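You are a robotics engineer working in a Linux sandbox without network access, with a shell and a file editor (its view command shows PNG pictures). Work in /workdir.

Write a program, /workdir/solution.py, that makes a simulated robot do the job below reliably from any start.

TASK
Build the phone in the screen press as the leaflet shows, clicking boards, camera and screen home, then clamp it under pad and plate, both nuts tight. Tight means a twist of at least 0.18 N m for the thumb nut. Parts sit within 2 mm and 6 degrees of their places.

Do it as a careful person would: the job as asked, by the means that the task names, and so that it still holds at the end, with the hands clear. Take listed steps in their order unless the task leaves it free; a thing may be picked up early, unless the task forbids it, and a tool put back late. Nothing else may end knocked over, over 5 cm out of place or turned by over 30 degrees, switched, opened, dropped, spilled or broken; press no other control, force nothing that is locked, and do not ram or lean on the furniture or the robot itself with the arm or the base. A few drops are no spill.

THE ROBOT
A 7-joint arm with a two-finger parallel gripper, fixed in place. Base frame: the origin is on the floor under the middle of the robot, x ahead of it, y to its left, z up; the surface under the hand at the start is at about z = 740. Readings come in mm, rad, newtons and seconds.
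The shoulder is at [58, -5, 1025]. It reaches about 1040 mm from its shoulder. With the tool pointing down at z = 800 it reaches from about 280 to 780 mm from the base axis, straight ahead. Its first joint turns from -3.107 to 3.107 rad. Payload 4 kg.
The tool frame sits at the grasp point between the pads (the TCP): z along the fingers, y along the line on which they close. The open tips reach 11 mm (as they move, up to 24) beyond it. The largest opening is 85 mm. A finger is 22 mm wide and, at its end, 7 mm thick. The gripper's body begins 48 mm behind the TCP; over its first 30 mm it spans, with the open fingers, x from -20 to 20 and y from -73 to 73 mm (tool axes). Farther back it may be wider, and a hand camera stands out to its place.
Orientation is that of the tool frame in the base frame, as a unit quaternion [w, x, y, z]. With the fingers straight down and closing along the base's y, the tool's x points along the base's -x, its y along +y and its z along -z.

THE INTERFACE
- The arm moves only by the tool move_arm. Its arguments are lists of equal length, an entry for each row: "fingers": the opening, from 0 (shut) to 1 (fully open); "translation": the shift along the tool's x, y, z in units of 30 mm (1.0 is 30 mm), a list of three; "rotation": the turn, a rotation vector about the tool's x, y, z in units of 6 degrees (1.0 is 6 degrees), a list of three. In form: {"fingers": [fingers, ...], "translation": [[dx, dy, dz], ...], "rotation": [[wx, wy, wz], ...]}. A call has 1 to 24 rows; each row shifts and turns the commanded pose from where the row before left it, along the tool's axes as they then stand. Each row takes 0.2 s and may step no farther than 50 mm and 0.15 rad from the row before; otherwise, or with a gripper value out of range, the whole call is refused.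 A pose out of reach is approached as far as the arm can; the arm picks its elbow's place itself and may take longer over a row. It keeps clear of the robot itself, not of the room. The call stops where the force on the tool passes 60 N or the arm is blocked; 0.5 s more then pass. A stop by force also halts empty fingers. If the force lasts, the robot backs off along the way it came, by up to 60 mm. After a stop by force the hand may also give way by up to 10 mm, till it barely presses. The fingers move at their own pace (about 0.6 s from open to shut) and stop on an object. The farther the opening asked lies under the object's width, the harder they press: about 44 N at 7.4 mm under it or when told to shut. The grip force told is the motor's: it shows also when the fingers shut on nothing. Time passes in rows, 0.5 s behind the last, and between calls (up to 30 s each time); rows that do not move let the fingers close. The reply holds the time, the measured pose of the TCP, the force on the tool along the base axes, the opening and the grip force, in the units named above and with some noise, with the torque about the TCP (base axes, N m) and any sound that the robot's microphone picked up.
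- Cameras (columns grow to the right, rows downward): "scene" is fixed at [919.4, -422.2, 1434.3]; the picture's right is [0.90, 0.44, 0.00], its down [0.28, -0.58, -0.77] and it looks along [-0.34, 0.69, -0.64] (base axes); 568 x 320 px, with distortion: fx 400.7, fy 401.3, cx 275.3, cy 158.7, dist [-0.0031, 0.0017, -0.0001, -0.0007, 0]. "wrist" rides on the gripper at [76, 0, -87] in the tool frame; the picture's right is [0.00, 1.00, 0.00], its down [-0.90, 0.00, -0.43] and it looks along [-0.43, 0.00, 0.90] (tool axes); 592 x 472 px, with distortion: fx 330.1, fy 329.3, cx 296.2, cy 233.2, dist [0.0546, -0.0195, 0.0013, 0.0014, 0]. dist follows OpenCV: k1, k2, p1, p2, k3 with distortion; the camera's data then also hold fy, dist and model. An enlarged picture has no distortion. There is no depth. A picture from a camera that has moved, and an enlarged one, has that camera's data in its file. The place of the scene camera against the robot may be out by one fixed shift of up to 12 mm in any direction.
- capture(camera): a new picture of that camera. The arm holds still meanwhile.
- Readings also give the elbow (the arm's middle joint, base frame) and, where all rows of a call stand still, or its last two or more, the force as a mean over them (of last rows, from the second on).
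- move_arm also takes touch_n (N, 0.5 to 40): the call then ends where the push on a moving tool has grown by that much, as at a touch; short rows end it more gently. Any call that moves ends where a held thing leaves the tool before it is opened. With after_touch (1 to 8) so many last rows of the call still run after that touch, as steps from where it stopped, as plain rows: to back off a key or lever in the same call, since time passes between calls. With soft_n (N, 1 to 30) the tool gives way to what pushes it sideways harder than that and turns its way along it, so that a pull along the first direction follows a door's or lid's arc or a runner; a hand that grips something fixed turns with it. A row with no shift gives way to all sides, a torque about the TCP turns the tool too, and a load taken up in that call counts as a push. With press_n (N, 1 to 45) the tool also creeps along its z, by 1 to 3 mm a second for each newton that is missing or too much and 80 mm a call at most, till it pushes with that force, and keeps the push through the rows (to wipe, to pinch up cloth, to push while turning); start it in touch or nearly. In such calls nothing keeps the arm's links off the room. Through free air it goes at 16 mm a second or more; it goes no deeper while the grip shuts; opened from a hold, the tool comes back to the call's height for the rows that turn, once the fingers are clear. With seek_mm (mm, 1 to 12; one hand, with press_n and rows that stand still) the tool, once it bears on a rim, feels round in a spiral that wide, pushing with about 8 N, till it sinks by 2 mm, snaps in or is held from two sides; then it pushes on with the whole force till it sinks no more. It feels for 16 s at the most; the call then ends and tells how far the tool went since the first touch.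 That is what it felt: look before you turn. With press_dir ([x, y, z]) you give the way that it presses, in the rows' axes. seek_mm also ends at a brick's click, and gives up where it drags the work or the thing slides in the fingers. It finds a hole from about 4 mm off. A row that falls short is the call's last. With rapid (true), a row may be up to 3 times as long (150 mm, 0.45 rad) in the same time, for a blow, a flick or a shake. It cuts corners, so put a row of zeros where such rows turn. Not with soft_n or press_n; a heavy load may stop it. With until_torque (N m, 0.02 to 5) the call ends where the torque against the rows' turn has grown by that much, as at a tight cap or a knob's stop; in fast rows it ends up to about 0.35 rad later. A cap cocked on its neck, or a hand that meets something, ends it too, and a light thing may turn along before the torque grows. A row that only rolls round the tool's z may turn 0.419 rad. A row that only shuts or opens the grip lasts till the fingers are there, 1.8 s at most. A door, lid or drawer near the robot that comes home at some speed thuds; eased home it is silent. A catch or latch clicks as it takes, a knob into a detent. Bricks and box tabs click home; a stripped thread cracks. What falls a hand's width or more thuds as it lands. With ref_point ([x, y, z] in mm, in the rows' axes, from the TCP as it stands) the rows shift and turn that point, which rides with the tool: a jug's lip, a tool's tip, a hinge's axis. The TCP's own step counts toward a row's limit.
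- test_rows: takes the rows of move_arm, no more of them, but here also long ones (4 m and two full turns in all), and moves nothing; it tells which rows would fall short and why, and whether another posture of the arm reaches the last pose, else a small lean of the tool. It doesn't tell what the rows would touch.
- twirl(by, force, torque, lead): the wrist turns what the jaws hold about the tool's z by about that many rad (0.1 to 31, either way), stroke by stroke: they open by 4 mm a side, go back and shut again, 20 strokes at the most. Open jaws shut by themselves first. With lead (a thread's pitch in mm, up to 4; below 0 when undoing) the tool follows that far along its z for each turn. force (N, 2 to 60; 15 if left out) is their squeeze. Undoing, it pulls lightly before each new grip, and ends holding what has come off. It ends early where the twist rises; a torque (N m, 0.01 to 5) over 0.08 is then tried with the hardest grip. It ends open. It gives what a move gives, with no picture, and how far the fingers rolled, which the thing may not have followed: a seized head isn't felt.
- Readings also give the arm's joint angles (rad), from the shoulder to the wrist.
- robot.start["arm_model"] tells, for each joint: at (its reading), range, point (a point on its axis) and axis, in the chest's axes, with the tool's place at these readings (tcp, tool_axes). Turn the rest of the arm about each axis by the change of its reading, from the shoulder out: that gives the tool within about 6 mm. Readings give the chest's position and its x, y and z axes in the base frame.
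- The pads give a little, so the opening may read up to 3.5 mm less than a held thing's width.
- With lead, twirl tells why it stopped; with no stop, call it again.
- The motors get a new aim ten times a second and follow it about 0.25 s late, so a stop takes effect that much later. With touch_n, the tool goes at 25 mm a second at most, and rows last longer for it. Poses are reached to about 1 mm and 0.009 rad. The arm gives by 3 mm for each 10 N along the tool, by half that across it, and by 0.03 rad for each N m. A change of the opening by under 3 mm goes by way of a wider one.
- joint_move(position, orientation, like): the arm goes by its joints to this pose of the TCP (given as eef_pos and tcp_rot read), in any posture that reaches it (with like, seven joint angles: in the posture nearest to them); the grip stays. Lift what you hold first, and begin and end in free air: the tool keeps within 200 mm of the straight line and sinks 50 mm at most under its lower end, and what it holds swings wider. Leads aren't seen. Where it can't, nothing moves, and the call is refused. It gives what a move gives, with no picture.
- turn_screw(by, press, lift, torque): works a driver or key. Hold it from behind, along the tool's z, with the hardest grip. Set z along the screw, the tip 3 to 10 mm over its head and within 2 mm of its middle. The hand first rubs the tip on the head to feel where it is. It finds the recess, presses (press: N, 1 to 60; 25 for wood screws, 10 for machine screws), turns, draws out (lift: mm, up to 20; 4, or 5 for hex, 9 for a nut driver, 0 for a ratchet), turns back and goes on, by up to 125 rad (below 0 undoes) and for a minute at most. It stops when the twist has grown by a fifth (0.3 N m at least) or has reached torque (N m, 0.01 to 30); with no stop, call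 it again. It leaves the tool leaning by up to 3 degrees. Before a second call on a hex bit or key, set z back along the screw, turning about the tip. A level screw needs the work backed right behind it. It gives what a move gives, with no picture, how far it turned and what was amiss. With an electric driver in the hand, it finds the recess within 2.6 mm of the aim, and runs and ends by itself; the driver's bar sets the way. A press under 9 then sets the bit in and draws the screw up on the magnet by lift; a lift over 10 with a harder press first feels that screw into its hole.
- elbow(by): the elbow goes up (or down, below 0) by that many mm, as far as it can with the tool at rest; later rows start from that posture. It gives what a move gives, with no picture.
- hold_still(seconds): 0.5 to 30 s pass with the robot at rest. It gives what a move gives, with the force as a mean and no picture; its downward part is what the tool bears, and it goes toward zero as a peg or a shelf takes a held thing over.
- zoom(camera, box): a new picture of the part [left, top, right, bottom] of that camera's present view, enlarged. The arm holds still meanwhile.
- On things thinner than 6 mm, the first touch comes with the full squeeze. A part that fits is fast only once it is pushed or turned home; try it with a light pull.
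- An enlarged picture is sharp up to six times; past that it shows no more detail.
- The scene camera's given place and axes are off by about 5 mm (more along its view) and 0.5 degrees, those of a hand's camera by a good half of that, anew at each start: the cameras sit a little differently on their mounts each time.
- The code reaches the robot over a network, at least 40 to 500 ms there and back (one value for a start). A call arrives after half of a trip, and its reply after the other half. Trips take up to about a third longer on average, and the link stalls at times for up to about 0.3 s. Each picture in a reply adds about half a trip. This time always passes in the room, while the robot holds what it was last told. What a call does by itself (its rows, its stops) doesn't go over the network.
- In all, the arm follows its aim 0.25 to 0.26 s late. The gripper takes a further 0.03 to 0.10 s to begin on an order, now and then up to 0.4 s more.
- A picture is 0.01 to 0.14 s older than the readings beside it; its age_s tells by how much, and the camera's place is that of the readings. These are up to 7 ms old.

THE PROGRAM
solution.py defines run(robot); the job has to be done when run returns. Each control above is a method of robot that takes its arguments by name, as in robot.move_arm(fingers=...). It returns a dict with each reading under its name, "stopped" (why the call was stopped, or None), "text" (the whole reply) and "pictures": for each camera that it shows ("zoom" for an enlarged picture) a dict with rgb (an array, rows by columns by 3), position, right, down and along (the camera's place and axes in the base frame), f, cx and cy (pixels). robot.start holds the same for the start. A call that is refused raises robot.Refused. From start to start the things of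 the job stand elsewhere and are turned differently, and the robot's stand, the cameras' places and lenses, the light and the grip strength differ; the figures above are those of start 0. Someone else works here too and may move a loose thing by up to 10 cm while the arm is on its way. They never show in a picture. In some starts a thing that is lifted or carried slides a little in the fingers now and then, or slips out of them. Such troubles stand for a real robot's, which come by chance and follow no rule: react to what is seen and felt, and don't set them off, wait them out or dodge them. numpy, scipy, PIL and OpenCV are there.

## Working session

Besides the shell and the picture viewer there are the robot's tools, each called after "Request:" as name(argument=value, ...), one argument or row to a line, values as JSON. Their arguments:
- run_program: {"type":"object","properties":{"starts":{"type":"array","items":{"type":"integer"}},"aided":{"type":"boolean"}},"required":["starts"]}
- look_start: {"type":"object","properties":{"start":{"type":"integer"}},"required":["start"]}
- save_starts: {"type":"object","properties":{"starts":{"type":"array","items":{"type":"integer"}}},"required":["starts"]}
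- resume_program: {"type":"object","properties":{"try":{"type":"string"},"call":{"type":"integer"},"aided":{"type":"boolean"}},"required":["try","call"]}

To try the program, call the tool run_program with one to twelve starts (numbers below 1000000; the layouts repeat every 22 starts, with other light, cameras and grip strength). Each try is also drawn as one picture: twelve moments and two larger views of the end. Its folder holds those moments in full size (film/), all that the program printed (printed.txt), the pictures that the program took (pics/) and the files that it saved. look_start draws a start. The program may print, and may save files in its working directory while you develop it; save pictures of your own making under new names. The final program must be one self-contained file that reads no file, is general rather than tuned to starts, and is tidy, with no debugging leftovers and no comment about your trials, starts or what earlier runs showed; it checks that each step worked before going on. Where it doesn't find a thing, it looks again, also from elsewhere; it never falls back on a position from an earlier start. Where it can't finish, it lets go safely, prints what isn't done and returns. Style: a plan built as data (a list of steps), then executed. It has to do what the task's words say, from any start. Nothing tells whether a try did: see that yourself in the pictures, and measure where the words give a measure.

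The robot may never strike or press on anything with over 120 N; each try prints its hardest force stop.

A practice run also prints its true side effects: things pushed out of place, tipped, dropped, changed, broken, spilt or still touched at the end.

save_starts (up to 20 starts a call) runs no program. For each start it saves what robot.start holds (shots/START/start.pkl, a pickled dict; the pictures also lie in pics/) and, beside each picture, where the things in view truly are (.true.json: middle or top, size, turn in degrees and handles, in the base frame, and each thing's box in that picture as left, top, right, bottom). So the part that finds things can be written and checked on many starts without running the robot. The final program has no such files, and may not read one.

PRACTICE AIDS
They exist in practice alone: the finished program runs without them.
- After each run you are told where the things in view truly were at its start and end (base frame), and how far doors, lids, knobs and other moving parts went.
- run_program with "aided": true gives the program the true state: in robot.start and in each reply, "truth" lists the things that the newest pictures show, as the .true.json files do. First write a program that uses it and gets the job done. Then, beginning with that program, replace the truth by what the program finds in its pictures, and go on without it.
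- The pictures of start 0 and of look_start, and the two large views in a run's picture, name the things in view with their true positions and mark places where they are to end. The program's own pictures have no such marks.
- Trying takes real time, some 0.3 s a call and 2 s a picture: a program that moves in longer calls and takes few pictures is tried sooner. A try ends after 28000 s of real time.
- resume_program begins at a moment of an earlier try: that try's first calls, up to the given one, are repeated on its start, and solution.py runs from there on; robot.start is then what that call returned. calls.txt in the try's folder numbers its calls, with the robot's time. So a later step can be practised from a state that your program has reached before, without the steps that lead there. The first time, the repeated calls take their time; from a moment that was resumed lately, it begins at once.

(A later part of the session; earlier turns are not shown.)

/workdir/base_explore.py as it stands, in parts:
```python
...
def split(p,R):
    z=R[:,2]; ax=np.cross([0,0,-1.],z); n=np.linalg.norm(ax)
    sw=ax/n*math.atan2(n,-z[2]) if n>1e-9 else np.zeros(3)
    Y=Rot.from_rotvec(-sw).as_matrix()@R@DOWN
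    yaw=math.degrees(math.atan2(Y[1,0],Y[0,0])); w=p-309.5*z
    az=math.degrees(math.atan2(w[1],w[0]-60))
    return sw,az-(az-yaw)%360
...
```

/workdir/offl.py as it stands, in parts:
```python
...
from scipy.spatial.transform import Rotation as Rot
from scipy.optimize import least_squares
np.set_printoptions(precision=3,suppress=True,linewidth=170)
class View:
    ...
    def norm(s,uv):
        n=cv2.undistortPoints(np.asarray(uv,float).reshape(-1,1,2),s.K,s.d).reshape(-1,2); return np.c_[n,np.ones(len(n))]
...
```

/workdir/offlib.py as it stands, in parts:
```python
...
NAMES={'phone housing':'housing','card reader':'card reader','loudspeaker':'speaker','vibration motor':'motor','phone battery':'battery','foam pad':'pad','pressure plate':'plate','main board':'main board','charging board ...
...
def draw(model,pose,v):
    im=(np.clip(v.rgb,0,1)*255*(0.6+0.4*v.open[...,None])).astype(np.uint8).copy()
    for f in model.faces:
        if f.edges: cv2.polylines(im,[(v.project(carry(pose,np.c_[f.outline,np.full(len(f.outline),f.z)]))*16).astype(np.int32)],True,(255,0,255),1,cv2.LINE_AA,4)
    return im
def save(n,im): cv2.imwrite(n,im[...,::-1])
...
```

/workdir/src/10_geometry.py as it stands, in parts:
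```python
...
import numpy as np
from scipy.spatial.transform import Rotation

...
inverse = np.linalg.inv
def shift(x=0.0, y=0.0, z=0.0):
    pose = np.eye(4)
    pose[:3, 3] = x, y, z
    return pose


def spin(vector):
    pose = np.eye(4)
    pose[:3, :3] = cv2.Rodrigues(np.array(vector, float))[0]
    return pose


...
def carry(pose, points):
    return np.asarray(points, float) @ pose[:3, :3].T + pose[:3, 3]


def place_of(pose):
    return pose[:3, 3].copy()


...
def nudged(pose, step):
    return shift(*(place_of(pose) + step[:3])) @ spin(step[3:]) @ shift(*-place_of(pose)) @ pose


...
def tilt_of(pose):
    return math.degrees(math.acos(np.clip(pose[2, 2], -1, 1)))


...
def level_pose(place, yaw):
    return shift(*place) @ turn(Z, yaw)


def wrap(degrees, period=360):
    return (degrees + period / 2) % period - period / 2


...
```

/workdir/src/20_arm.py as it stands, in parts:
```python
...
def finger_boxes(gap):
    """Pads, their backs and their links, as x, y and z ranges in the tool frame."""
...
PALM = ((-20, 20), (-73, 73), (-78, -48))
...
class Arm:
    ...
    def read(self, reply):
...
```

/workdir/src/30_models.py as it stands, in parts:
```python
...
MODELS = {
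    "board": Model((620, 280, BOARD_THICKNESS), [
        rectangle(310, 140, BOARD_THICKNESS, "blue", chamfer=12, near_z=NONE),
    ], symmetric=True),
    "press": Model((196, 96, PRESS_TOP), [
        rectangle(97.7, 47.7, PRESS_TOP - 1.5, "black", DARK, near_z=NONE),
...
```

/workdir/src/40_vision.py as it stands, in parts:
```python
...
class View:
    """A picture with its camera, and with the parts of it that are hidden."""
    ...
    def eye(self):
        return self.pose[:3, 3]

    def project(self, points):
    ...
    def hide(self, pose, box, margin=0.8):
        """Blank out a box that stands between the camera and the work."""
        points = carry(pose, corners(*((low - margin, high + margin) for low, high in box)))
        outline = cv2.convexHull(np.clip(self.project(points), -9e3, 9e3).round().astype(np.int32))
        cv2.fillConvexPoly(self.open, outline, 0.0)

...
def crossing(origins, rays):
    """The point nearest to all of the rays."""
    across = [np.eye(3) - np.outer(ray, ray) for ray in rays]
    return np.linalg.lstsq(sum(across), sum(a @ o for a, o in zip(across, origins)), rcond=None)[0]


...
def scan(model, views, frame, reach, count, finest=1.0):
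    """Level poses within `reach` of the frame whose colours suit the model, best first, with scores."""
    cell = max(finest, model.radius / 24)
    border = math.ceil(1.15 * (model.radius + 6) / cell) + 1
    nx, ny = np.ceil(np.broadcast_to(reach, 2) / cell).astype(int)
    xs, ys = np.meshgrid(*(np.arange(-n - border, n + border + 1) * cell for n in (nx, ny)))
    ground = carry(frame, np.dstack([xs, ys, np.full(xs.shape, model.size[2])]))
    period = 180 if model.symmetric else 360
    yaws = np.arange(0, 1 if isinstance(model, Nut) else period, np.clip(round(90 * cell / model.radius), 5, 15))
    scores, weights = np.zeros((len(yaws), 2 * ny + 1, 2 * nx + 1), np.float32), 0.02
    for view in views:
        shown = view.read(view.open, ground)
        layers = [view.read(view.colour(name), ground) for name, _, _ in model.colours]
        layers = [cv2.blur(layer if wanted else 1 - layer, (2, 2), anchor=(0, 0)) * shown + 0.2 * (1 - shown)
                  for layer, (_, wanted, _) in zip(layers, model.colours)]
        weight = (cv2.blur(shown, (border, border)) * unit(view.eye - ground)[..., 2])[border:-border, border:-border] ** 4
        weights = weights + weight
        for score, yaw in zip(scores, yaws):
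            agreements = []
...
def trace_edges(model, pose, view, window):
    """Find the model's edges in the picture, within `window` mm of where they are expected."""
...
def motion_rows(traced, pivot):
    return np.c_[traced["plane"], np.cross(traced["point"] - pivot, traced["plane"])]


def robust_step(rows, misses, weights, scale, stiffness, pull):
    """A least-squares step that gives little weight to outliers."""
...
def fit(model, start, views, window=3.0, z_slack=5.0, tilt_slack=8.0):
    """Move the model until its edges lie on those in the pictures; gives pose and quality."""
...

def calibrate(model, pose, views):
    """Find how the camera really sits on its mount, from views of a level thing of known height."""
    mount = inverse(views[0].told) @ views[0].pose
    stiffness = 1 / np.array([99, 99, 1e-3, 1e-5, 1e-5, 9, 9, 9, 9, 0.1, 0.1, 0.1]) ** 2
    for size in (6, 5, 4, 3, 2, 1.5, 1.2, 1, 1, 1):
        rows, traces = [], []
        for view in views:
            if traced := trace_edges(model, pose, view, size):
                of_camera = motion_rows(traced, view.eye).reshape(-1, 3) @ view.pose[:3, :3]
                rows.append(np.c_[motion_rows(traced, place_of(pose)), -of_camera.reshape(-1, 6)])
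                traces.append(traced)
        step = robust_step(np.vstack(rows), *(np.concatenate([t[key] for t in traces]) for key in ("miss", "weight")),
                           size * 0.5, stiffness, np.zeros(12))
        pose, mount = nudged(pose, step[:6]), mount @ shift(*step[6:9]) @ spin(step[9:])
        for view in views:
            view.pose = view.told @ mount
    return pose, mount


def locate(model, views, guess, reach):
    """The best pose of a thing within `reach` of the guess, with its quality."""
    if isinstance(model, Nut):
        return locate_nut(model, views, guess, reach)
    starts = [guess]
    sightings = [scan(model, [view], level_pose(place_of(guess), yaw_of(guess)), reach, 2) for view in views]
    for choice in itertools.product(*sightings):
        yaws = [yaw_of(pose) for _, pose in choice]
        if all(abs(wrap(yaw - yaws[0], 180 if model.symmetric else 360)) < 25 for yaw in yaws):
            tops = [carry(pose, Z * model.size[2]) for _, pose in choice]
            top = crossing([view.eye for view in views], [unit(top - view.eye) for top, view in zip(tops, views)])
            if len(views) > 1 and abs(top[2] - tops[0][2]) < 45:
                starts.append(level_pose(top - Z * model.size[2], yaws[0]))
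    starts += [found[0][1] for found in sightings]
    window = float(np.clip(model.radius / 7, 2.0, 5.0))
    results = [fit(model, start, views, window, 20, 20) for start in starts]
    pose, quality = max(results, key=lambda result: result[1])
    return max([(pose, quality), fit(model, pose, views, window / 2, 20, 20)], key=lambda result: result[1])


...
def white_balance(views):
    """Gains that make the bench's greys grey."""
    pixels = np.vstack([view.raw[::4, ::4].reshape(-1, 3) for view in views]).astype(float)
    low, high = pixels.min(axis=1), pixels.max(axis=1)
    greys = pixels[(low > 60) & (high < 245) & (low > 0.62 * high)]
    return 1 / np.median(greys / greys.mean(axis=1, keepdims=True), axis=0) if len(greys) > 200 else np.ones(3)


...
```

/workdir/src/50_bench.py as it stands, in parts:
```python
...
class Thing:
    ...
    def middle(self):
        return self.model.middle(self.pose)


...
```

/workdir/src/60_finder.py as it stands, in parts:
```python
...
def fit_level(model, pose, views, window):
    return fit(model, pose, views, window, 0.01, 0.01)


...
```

```bash
cd /workdir; cat >> offlib.py <<'E'

import json,os
from PIL import Image
def load_pic(path):
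    d=json.load(open(path[:-4]+'.json')); d['rgb']=np.array(Image.open(path).convert('RGB')); return d
def camera_offset(s):
    st=pickle.load(open(f'/workdir/shots/{s}/start.pkl','rb')); w,x,y,z=st['tcp_rot']
    T=shift(*st['eef_pos']); T[:3,:3]=Rotation.from_quat([x,y,z,w]).as_matrix()
    return inverse(T)@View(st['pictures']['wrist']).told
def run_view(path,cam,mount=np.eye(4),gains=np.ones(3),gap=85.6):
    v=View(load_pic(path),mount,gains); v.tool=v.told@inverse(cam); v.path=path
    for b in finger_boxes(gap)+[PALM]: v.hide(v.tool,b,0.4)
    return v
def truth_pose(t,model):
    return level_pose(np.array(t['centre'])-Z*model.size[2]/2,t['yaw'])
def first_phase(run,s):
    """calibration views, press z, and (name, pair of paths) for the first looks"""
    d=f'/workdir/runs/{run}_start{s}'; cam=camera_offset(s)
    L=open(d+'/printed.txt').read().split('== seat')[0].split('\n')
    zs=sorted(glob.glob(d+'/pics/*_zoom.png'),key=lambda p:int(os.path.basename(p).split('_')[0]))
    ws=sorted(glob.glob(d+'/pics/*_wrist.png'),key=lambda p:int(os.path.basename(p).split('_')[0]))
    gains=white_balance([View(load_pic(p)) for p in ws[-7:]])
    P=[l for l in L if l.startswith('press [')]; f=lambda l:[float(x) for x in re.findall(r'-?\d+\.\d*',l)]
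    p0=f(P[0]); p1=f(P[1])
    looks=[re.match(r'  look (.*) q ',l)[1] for l in L if l.startswith('  look')]
    return dict(cam=cam,gains=gains,calib=zs[:6],press0=level_pose((p0[0],p0[1],p1[2]),p0[3]),line=P[1],
                looks=[(n,zs[6+2*k:8+2*k]) for k,n in enumerate(looks)],truth=pickle.load(open(f'/workdir/runs/010_start{s}/log.pkl','rb'))[1])
RUNS=[('018',4),('018',0),('018',2)]+[('019',s) for s in (1,2,3,5,6,7,8,9)]+[('020',s) for s in (0,3,4,6,7,8)]
E
cat > t_cal.py <<'E'
from offlib import *
import time
for run,s in RUNS:
    d=first_phase(run,s); m=MODELS['press']
    out=[]
    for dx,dy in [(0,0),(5,0),(-5,0),(0,5),(0,-5)]:
        views=[run_view(p,d['cam'],shift(dx,dy,0),d['gains']) for p in d['calib']]
        t0=time.time()
        pose,mount=calibrate(m,fit_level(m,d['press0'],views,8)[0],views)
        out.append(f"{fit_level(m,pose,views,1)[1]:.2f}{place_of(mount).round(1)}")
    print(run,s,' '.join(out),round(time.time()-t0,2))
E
python t_cal.py
```

```text
018 4 0.73[-0.1  1.9  1.9] 0.73[-0.1  1.9  1.9] 0.51[-3.2 -1.   0.5] 0.73[-0.1  1.9  1.9] 0.37[ 0.2 -3.3 -0.6] 0.34Traceback (most recent call last):
  File "/workdir/t_cal.py", line 4, in <module>
    d=first_phase(run,s); m=MODELS['press']
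  File "/workdir/offlib.py", line 81, in first_phase
    looks=[(n,zs[6+2*k:8+2*k]) for k,n in enumerate(looks)],truth=pickle.load(open(f'/workdir/runs/010_start{s}/log.pkl','rb'))[1])
                                                                              ~~~~^^^^^^^^^^^^^^^^^^^^^^^^^^^^^^^^^^^^^^^^^^^^
FileNotFoundError: [Errno 2] No such file or directory: '/workdir/runs/010_start0/log.pkl'
```

```bash
cd /workdir; ls runs/010_*/log.pkl runs/017_*/log.pkl | tr '\n' ' '; sed -i "s#runs/010_start{s}/log.pkl','rb'))\[1\])#runs/017_start{s}/log.pkl','rb'))[1])#" offlib.py; python t_cal.py
```

```text
runs/010_start1/log.pkl runs/010_start2/log.pkl runs/010_start4/log.pkl runs/010_start5/log.pkl runs/010_start6/log.pkl runs/010_start8/log.pkl runs/010_start9/log.pkl runs/017_start0/log.pkl runs/017_start1/log.pkl runs/017_start2/log.pkl runs/017_start3/log.pkl runs/017_start4/log.pkl runs/017_start5/log.pkl runs/017_start6/log.pkl runs/017_start7/log.pkl runs/017_start8/log.pkl runs/017_start9/log.pkl 018 4 0.73[-0.1  1.9  1.9] 0.73[-0.1  1.9  1.9] 0.51[-3.2 -1.   0.5] 0.73[-0.1  1.9  1.9] 0.37[ 0.2 -3.3 -0.6] 0.4
018 0 0.73[-0.   1.  -1.7] 0.73[-0.   1.1 -1.6] 0.73[-0.   1.  -1.7] 0.73[-0.   1.  -1.7] 0.73[-0.   1.  -1.7] 0.35
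018 2 0.73[-4.2  0.4  0.4] 0.31[3.8 0.2 0.5] 0.73[-4.2  0.4  0.4] 0.50[-0.9  3.1  1.9] 0.37[-0.7 -2.8 -0.9] 0.39
019 1 0.70[ 2.3  1.  -0.1] 0.69[ 2.3  1.  -0.1] 0.48[-0.1 -1.3 -1.2] 0.48[-0.4  3.3  1.2] 0.70[ 2.3  1.  -0.1] 0.31
019 2 0.69[-4.1  0.1  0.5] 0.29[ 3.9 -0.3  0.5] 0.70[-4.2  0.1  0.5] 0.69[-4.2  0.1  0.5] 0.38[-0.8 -3.1 -1. ] 0.48
019 3 0.74[ 0.4  0.2 -3.6] 0.74[ 0.4  0.2 -3.6] 0.74[ 0.4  0.2 -3.6] 0.73[ 0.4  0.2 -3.6] 0.74[ 0.4  0.2 -3.6] 0.37
019 5 0.76[-3.   1.9  2.1] 0.76[-3.   1.9  2.1] 0.76[-3.   1.8  2.1] 0.76[-3.   1.9  2.1] 0.76[-3.   1.8  2.1] 0.32
019 6 0.75[1.3 1.2 0.4] 0.75[1.3 1.2 0.4] 0.75[1.3 1.2 0.4] 0.75[1.3 1.2 0.4] 0.75[1.3 1.2 0.4] 0.33
019 7 0.75[-0.5 -1.6  4.6] 0.34[-8.7 -6.2 -2.5] 0.75[-0.5 -1.5  4.6] 0.20[-3.1  5.7 -0.4] 0.75[-0.5 -1.6  4.6] 0.44
019 8 0.75[-2.1  2.4 -9.2] 0.25[ 4.4 -1.7 -4.8] 0.75[-2.2  2.4 -9.2] 0.75[-2.1  2.3 -9.2] 0.38[-2.  -1.2 -2.6] 0.31
019 9 0.71[ 0.6 -0.2  1.8] 0.71[ 0.5 -0.3  1.8] 0.71[ 0.5 -0.3  1.8] 0.71[ 0.5 -0.2  1.9] 0.71[ 0.5 -0.2  1.8] 0.36
020 0 0.75[-0.2  1.  -1.8] 0.75[-0.2  0.9 -1.8] 0.75[-0.2  1.  -1.8] 0.75[-0.2  0.9 -1.8] 0.75[-0.2  1.  -1.8] 0.31
020 3 0.73[ 0.6  0.1 -3.6] 0.73[ 0.6  0.1 -3.6] 0.72[ 0.6  0.1 -3.6] 0.72[ 0.6  0.1 -3.6] 0.73[ 0.6  0.1 -3.6] 0.3
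020 4 0.74[-0.4  2.1  1.7] 0.74[-0.4  2.1  1.7] 0.52[-3.1 -0.8  0.5] 0.74[-0.4  2.   1.7] 0.58[ 2.1 -0.6  0.4] 0.3
020 6 0.73[1.4 1.1 0.3] 0.73[1.4 1.1 0.3] 0.73[1.4 1.1 0.3] 0.73[1.4 1.1 0.3] 0.73[1.4 1.1 0.3] 0.32
020 7 0.69[-0.2 -1.3  4.3] 0.35[-7.6 -5.9 -2.3] 0.69[-0.2 -1.3  4.3] 0.26[-1.   9.9  9.6] 0.69[-0.2 -1.3  4.3] 0.35
020 8 0.76[-2.1  2.3 -9.2] 0.27[-2.7  4.6 -0.7] 0.47[-2.3  1.1 -6.9] 0.76[-2.1  2.3 -9.2] 0.29[ 0.6 -3.7 -3.8] 0.38
```

```bash
cd /workdir; python - <<'E'
s=open('src/40_vision.py').read()
a=s.index('def calibrate('); b=s.index('def locate(')
s=s[:a]+'''def calibrate(model, pose, views):
    """Find how the camera really sits on its mount, from views of a level thing of known height."""
    marks = model.edges["point"][::6]
    sightings = [view.project(carry(locate(model, [view], pose, 22)[0], marks)) for view in views]

    def misses(guess):
        for view in views:
            view.pose = view.told @ shift(*guess[3:6]) @ spin(guess[6:] / 200)
        points = carry(pose @ level_pose((*guess[:2], 0), guess[2]), marks)
        return np.ravel([view.project(points) - seen for view, seen in zip(views, sightings)])

    best = least_squares(misses, np.zeros(9), loss="soft_l1").x
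    pose, mount = pose @ level_pose((*best[:2], 0), best[2]), shift(*best[3:6]) @ spin(best[6:] / 200)
    stiffness = 1 / np.array([99, 99, 1e-3, 1e-5, 1e-5, 9, 9, 9, 9, 0.1, 0.1, 0.1]) ** 2
    for size in (3, 2, 1.5, 1.2, 1, 1, 1):
        rows, traces = [], []
        for view in views:
            view.pose = view.told @ mount
            if traced := trace_edges(model, pose, view, size):
                of_camera = motion_rows(traced, view.eye).reshape(-1, 3) @ view.pose[:3, :3]
                rows.append(np.c_[motion_rows(traced, place_of(pose)), -of_camera.reshape(-1, 6)])
                traces.append(traced)
        step = robust_step(np.vstack(rows), *(np.concatenate([t[key] for t in traces]) for key in ("miss", "weight")),
                           size * 0.5, stiffness, np.zeros(12))
        pose, mount = nudged(pose, step[:6]), mount @ shift(*step[6:9]) @ spin(step[9:])
    return pose, mount


'''+s[b:]
open('src/40_vision.py','w').write(s)
s=open('src/10_geometry.py').read()
s=s.replace("from scipy.spatial","from scipy.optimize import least_squares\nfrom scipy.spatial")
open('src/10_geometry.py','w').write(s)
E
cat > t_cal.py <<'E'
from offlib import *
import time
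rng=np.random.default_rng(1)
for run,s in RUNS[:11]:
    d=first_phase(run,s); m=MODELS['press']
    out=[]
    for k in range(4):
        E=np.eye(4) if k==0 else shift(*rng.normal(0,5,3))@spin(rng.normal(0,0.012,3))
        views=[run_view(p,d['cam'],np.eye(4),d['gains']) for p in d['calib']]
        for v in views: v.told=v.told@E; v.pose=v.told
        t0=time.time()
        pose,mount=calibrate(m,d['press0'],views)
        for v in views: v.pose=v.told@mount
        out.append(f"{fit_level(m,pose,views,1)[1]:.2f}{place_of(E@mount).round(1)}")
    print(run,s,' '.join(out),round(time.time()-t0,2))
E
python t_cal.py
```

```text
018 4 0.73[-0.1  1.9  1.9] 0.73[-0.1  1.9  1.9] 0.73[-0.1  2.   1.9] 0.73[-0.1  1.9  1.9] 0.78
018 0 0.73[-0.   1.  -1.7] 0.73[-0.   1.  -1.7] 0.10[ 15.3 121.2  33.1] 0.05[-96.3 259.2 174.1] 1.03
018 2 0.73[-4.2  0.4  0.4] 0.73[-4.2  0.4  0.4] 0.73[-4.2  0.4  0.4] 0.73[-4.2  0.4  0.4] 0.86
019 1 0.70[ 2.3  1.  -0.1] 0.70[ 2.3  1.  -0.1] 0.70[ 2.3  1.  -0.1] 0.70[ 2.3  1.  -0.1] 0.79
019 2 0.69[-4.1  0.1  0.5] 0.69[-4.1  0.1  0.5] 0.69[-4.1  0.2  0.5] 0.69[-4.1  0.1  0.5] 0.68
019 3 0.74[ 0.4  0.2 -3.6] 0.74[ 0.4  0.2 -3.6] 0.74[ 0.4  0.2 -3.6] 0.74[ 0.4  0.2 -3.6] 0.73
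019 5 0.76[-3.   1.8  2.1] 0.76[-3.   1.8  2.1] 0.76[-3.   1.8  2.1] 0.76[-3.   1.8  2.1] 0.89
019 6 0.75[1.3 1.2 0.4] 0.75[1.3 1.2 0.4] 0.75[1.3 1.2 0.4] 0.75[1.3 1.2 0.4] 0.86
019 7 0.75[-0.5 -1.6  4.6] 0.75[-0.5 -1.6  4.6] 0.75[-0.5 -1.6  4.6] 0.75[-0.6 -1.5  4.6] 0.65
019 8 0.75[-2.1  2.4 -9.2] 0.75[-2.1  2.4 -9.2] 0.75[-2.1  2.4 -9.2] 0.75[-2.1  2.4 -9.2] 0.86
019 9 0.71[ 0.5 -0.3  1.8] 0.71[ 0.5 -0.3  1.8] 0.33[ 9.4 -0.4 -4.1] 0.71[ 0.6 -0.3  1.8] 0.76
```

```bash
cd /workdir; python - <<'E'
s=open('src/40_vision.py').read()
s=s.replace("""    yaws = np.arange(0, 1 if isinstance(model, Nut) else period, np.clip(round(90 * cell / model.radius), 5, 15))
""","""    yaws = np.arange(0, 1 if isinstance(model, Nut) else period, np.clip(round(90 * cell / model.radius), 5, 15))
    yaws = wrap(yaws, period)
""")
open('src/40_vision.py','w').write(s)
E
python t_cal.py | cut -c1-120
```

```text
018 4 0.73[-0.1  1.9  1.9] 0.73[-0.1  1.9  1.9] 0.73[-0.1  2.   1.9] 0.73[-0.1  1.9  1.9] 0.79
018 0 0.73[-0.   1.1 -1.6] 0.73[-0.   1.  -1.7] 0.73[-0.   1.  -1.7] 0.73[-0.   1.  -1.7] 0.68
018 2 0.73[-4.2  0.4  0.4] 0.73[-4.2  0.4  0.4] 0.73[-4.2  0.4  0.4] 0.73[-4.2  0.4  0.4] 0.64
019 1 0.70[ 2.3  1.  -0.1] 0.70[ 2.3  1.  -0.1] 0.70[ 2.3  1.  -0.1] 0.70[ 2.3  1.  -0.1] 0.7
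019 2 0.69[-4.1  0.1  0.5] 0.69[-4.1  0.1  0.5] 0.69[-4.1  0.2  0.5] 0.69[-4.1  0.1  0.5] 0.66
019 3 0.74[ 0.4  0.2 -3.6] 0.74[ 0.4  0.2 -3.6] 0.74[ 0.4  0.2 -3.6] 0.74[ 0.4  0.2 -3.6] 0.78
019 5 0.76[-3.   1.8  2.1] 0.76[-3.   1.9  2.1] 0.76[-3.   1.8  2.1] 0.76[-3.   1.8  2.1] 0.77
019 6 0.75[1.3 1.2 0.4] 0.75[1.3 1.2 0.4] 0.75[1.3 1.2 0.4] 0.75[1.3 1.2 0.4] 0.7
019 7 0.75[-0.5 -1.6  4.6] 0.75[-0.5 -1.6  4.6] 0.75[-0.5 -1.6  4.6] 0.75[-0.6 -1.5  4.6] 0.78
019 8 0.75[-2.1  2.4 -9.2] 0.75[-2.1  2.4 -9.2] 0.75[-2.1  2.4 -9.2] 0.75[-2.1  2.4 -9.2] 0.77
019 9 0.71[ 0.5 -0.3  1.8] 0.71[ 0.5 -0.3  1.8] 0.71[ 0.5 -0.3  1.8] 0.71[ 0.6 -0.3  1.8] 0.86
```

```bash
cd /workdir; cat >> offlib.py <<'E'
def look_cases():
    """(run,start,name,paths,cam,mount,gains,truth item, all truth)"""
    if os.path.exists('/workdir/cases.pkl'): return pickle.load(open('/workdir/cases.pkl','rb'))
    out=[]
    for run,s in RUNS:
        d=first_phase(run,s); views=[run_view(p,d['cam'],np.eye(4),d['gains']) for p in d['calib']]
        pose,mount=calibrate(MODELS['press'],d['press0'],views)
        for name,paths in d['looks']:
            vs=[run_view(p,d['cam'],mount,d['gains']) for p in paths]
            c=crossing([v.eye for v in vs],[v.pose[:3,2] for v in vs])
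            T=[t for t in d['truth'] if NAMES.get(t['name'])==name.rstrip(' 12')]
            if not T: continue
            t=min(T,key=lambda t:np.linalg.norm(c-t['centre']))
            if np.linalg.norm((c-t['centre'])[:2])<20: out.append((run,s,name.rstrip(' 12'),paths,d['cam'],mount,d['gains'],t,c))
    pickle.dump(out,open('/workdir/cases.pkl','wb')); return out
E
cat > t_look.py <<'E'
from offlib import *
import sys
if len(sys.argv)>2: exec(sys.argv[2])
names=sys.argv[1].split(',')
rng=np.random.default_rng(0)
res={}
for run,s,name,paths,cam,mount,gains,t,c in look_cases():
    if names!=['all'] and name not in names or name=='nut': continue
    m=MODELS[name]; vs=[run_view(p,cam,mount,gains) for p in paths]
    guess=level_pose(c-Z*m.size[2]/2,t['yaw']+rng.normal(0,6))
    pose,q=locate(m,vs,guess,18)
    e=m.middle(pose)-t['centre']; et=tilt_of(pose)-t['tilt']
    res.setdefault(name,[]).append([*e,et,q])
    if np.linalg.norm(e)>2.2 or abs(et)>4 or q<0.45: print('  ',run,s,name,e.round(1),'tilt',round(tilt_of(pose)),t['tilt'],'q',round(q,2))
for n,r in res.items():
    r=np.array(r); print(f"{n:15s}",len(r),'med',np.median(r,axis=0),'mad',np.median(abs(r-np.median(r,axis=0)),axis=0),'qmin',r[:,4].min().round(2))
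E
time python t_look.py all
```

```text
real	0m26.226s
user	0m21.348s
sys	0m5.064s
```

```bash
cd /workdir; rm cases.pkl; python - <<'E'
from offlib import *
d=first_phase('019',3); print(d['looks'][:2], d['truth'][0])
vs=[run_view(p,d['cam']) for p in d['looks'][0][1]]
print([ (v.eye, v.pose[:3,2], v.centre, v.focal, v.raw.shape) for v in vs])
E
```

```text
[('battery', ['/workdir/runs/019_start3/pics/058_zoom.png', '/workdir/runs/019_start3/pics/060_zoom.png']), ('main board', ['/workdir/runs/019_start3/pics/063_zoom.png', '/workdir/runs/019_start3/pics/065_zoom.png'])] {'name': 'phone housing', 'centre': [467.0, 453.0, 749.0], 'size': [128.0, 60.0, 5.0], 'yaw': -45.0, 'tilt': 0, 'foot_top_z': [746.0, 751.0]}
[(array([487.2, 421.6, 919.8]), array([-0.3 , -0.31, -0.9 ]), array([552.1, 386.2]), array([726.4, 726.4]), (476, 592, 3)), (array([399.9, 507.2, 919.2]), array([-0.3 , -0.31, -0.9 ]), array([ 43.7, 391.7]), array([716.9, 716.9]), (476, 592, 3))]
```

```bash
cd /workdir; sed -i 's/c=crossing(\[v.eye for v in vs\],\[v.pose\[:3,2\] for v in vs\])/c=crossing([v.eye for v in vs],[v.rays(np.array(v.raw.shape[1::-1])\/2)[0] for v in vs])/' offlib.py; rm -f cases.pkl; time python t_look.py all
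```

```text
   018 4 pad [  6.    0.7 -17.3] tilt 11 0 q 0.26
   018 0 main board [-1.7  0.4 -3.7] tilt 6 0 q 0.47
   018 2 screen [-5.3  2.  -5.9] tilt 2 0 q 0.33
   018 2 pad [ -4.8   7.9 -42.8] tilt 3 0 q 0.19
   019 2 screen [-3.7  1.9 -4. ] tilt 2 0 q 0.34
   019 2 pad [-12.9  -3.2 -44.7] tilt 3 0 q 0.08
   019 5 battery [-0.5  2.1 -3.8] tilt 9 0 q 0.4
   019 5 screen [-1.2  0.2 -5.8] tilt 5 0 q 0.46
   019 5 pad [ -1.1  -8.4 -18.5] tilt 10 9 q 0.33
   019 7 plate [-3.  -2.8 -9.7] tilt 7 0 q 0.63
   020 0 battery [-2.   0.9 -7.2] tilt 10 0 q 0.43
   020 0 main board [-2.1  0.4 -4. ] tilt 6 0 q 0.46
   020 4 pad [  2.5  -0.3 -12.8] tilt 14 0 q 0.22
battery         17 med [-0.4  -0.21  0.25  0.42  0.82] mad [0.42 0.65 0.36 0.41 0.06] qmin 0.4
main board      17 med [-0.5  -0.63 -0.04  0.38  0.76] mad [0.48 0.25 0.07 0.88 0.05] qmin 0.46
housing         17 med [-0.05 -0.34 -0.29  0.23  0.85] mad [0.23 0.25 0.22 0.08 0.05] qmin 0.58
screen          17 med [-0.58 -0.37  0.07  0.87  0.68] mad [0.26 0.33 0.34 0.16 0.07] qmin 0.33
plate           12 med [-0.36 -0.18 -0.06  1.46  0.89] mad [0.15 0.36 0.22 0.33 0.01] qmin 0.63
charging board  17 med [ 0.02 -0.44 -0.03  1.4   0.65] mad [0.41 0.21 0.1  0.2  0.02] qmin 0.61
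camera          17 med [-0.3  -0.1  -0.24  1.66  0.89] mad [0.21 0.41 0.24 0.16 0.01] qmin 0.76
card reader     17 med [-0.39 -0.18  0.    1.92  0.87] mad [0.25 0.43 0.29 0.15 0.01] qmin 0.81
motor           17 med [-0.15 -0.38  0.11  2.58  0.84] mad [0.21 0.38 0.35 0.49 0.03] qmin 0.73
speaker         17 med [-0.22 -0.42  0.03  0.31  0.87] mad [0.15 0.36 0.21 0.09 0.03] qmin 0.8
pad             15 med [ 0.01 -0.9  -1.04  0.35  0.86] mad [0.72 0.21 0.48 0.3  0.09] qmin 0.08
real	1m0.637s
user	0m59.472s
sys	0m1.569s
```

```bash
cd /workdir; cat > t_show.py <<'E'
from offlib import *
import sys
want=[tuple(a.split(':')) for a in sys.argv[1:]]
ims=[]
for run,s,name,paths,cam,mount,gains,t,c in look_cases():
    if (run,str(s),name) in want:
        m=MODELS[name]; vs=[run_view(p,cam,mount,gains) for p in paths]
        pose,q=locate(m,vs,level_pose(c-Z*m.size[2]/2,t['yaw']),18)
        print(run,s,name,'guess err',c-t['centre'],'q',q,m.middle(pose)-t['centre'],'true-start',fit(m,truth_pose(t,m),vs,2,20,20)[1])
        ims+=[cv2.resize(draw(m,pose,v),(400,320)) for v in vs]
while len(ims)%4: ims.append(ims[0]*0)
save('v/m1.png',np.vstack([np.hstack(ims[k:k+4]) for k in range(0,len(ims),4)]))
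E
python t_show.py 018:4:pad 018:2:pad 019:5:pad 019:2:screen 019:7:plate "020:0:main board"
```

```text
018 4 pad guess err [  4.03   1.13 -45.44] q 0.25361164427711197 [  5.33  -0.15 -21.97] true-start 0.9230047792261965
018 2 pad guess err [ -0.79  10.05 -44.82] q 0.1940071771484324 [ -5.77   9.19 -49.57] true-start 0.8967647710512165
019 2 screen guess err [ 6.59 12.25 -7.61] q 0.32875875166947727 [-5.75  1.22 -7.88] true-start 0.33443172724487374
019 5 pad guess err [ -2.54  12.76 -34.26] q 0.9639460877373841 [-0.08  0.97 -0.82] true-start 0.9623224905525533
019 7 plate guess err [  9.11  13.79 -20.36] q 0.6283807117069518 [ -3.43  -3.47 -11.75] true-start 0.8646558362897947
020 0 main board guess err [ 1.66  4.19 -7.28] q 0.4582450071648709 [-2.14  0.36 -3.98] true-start 0.7962762077791686
```

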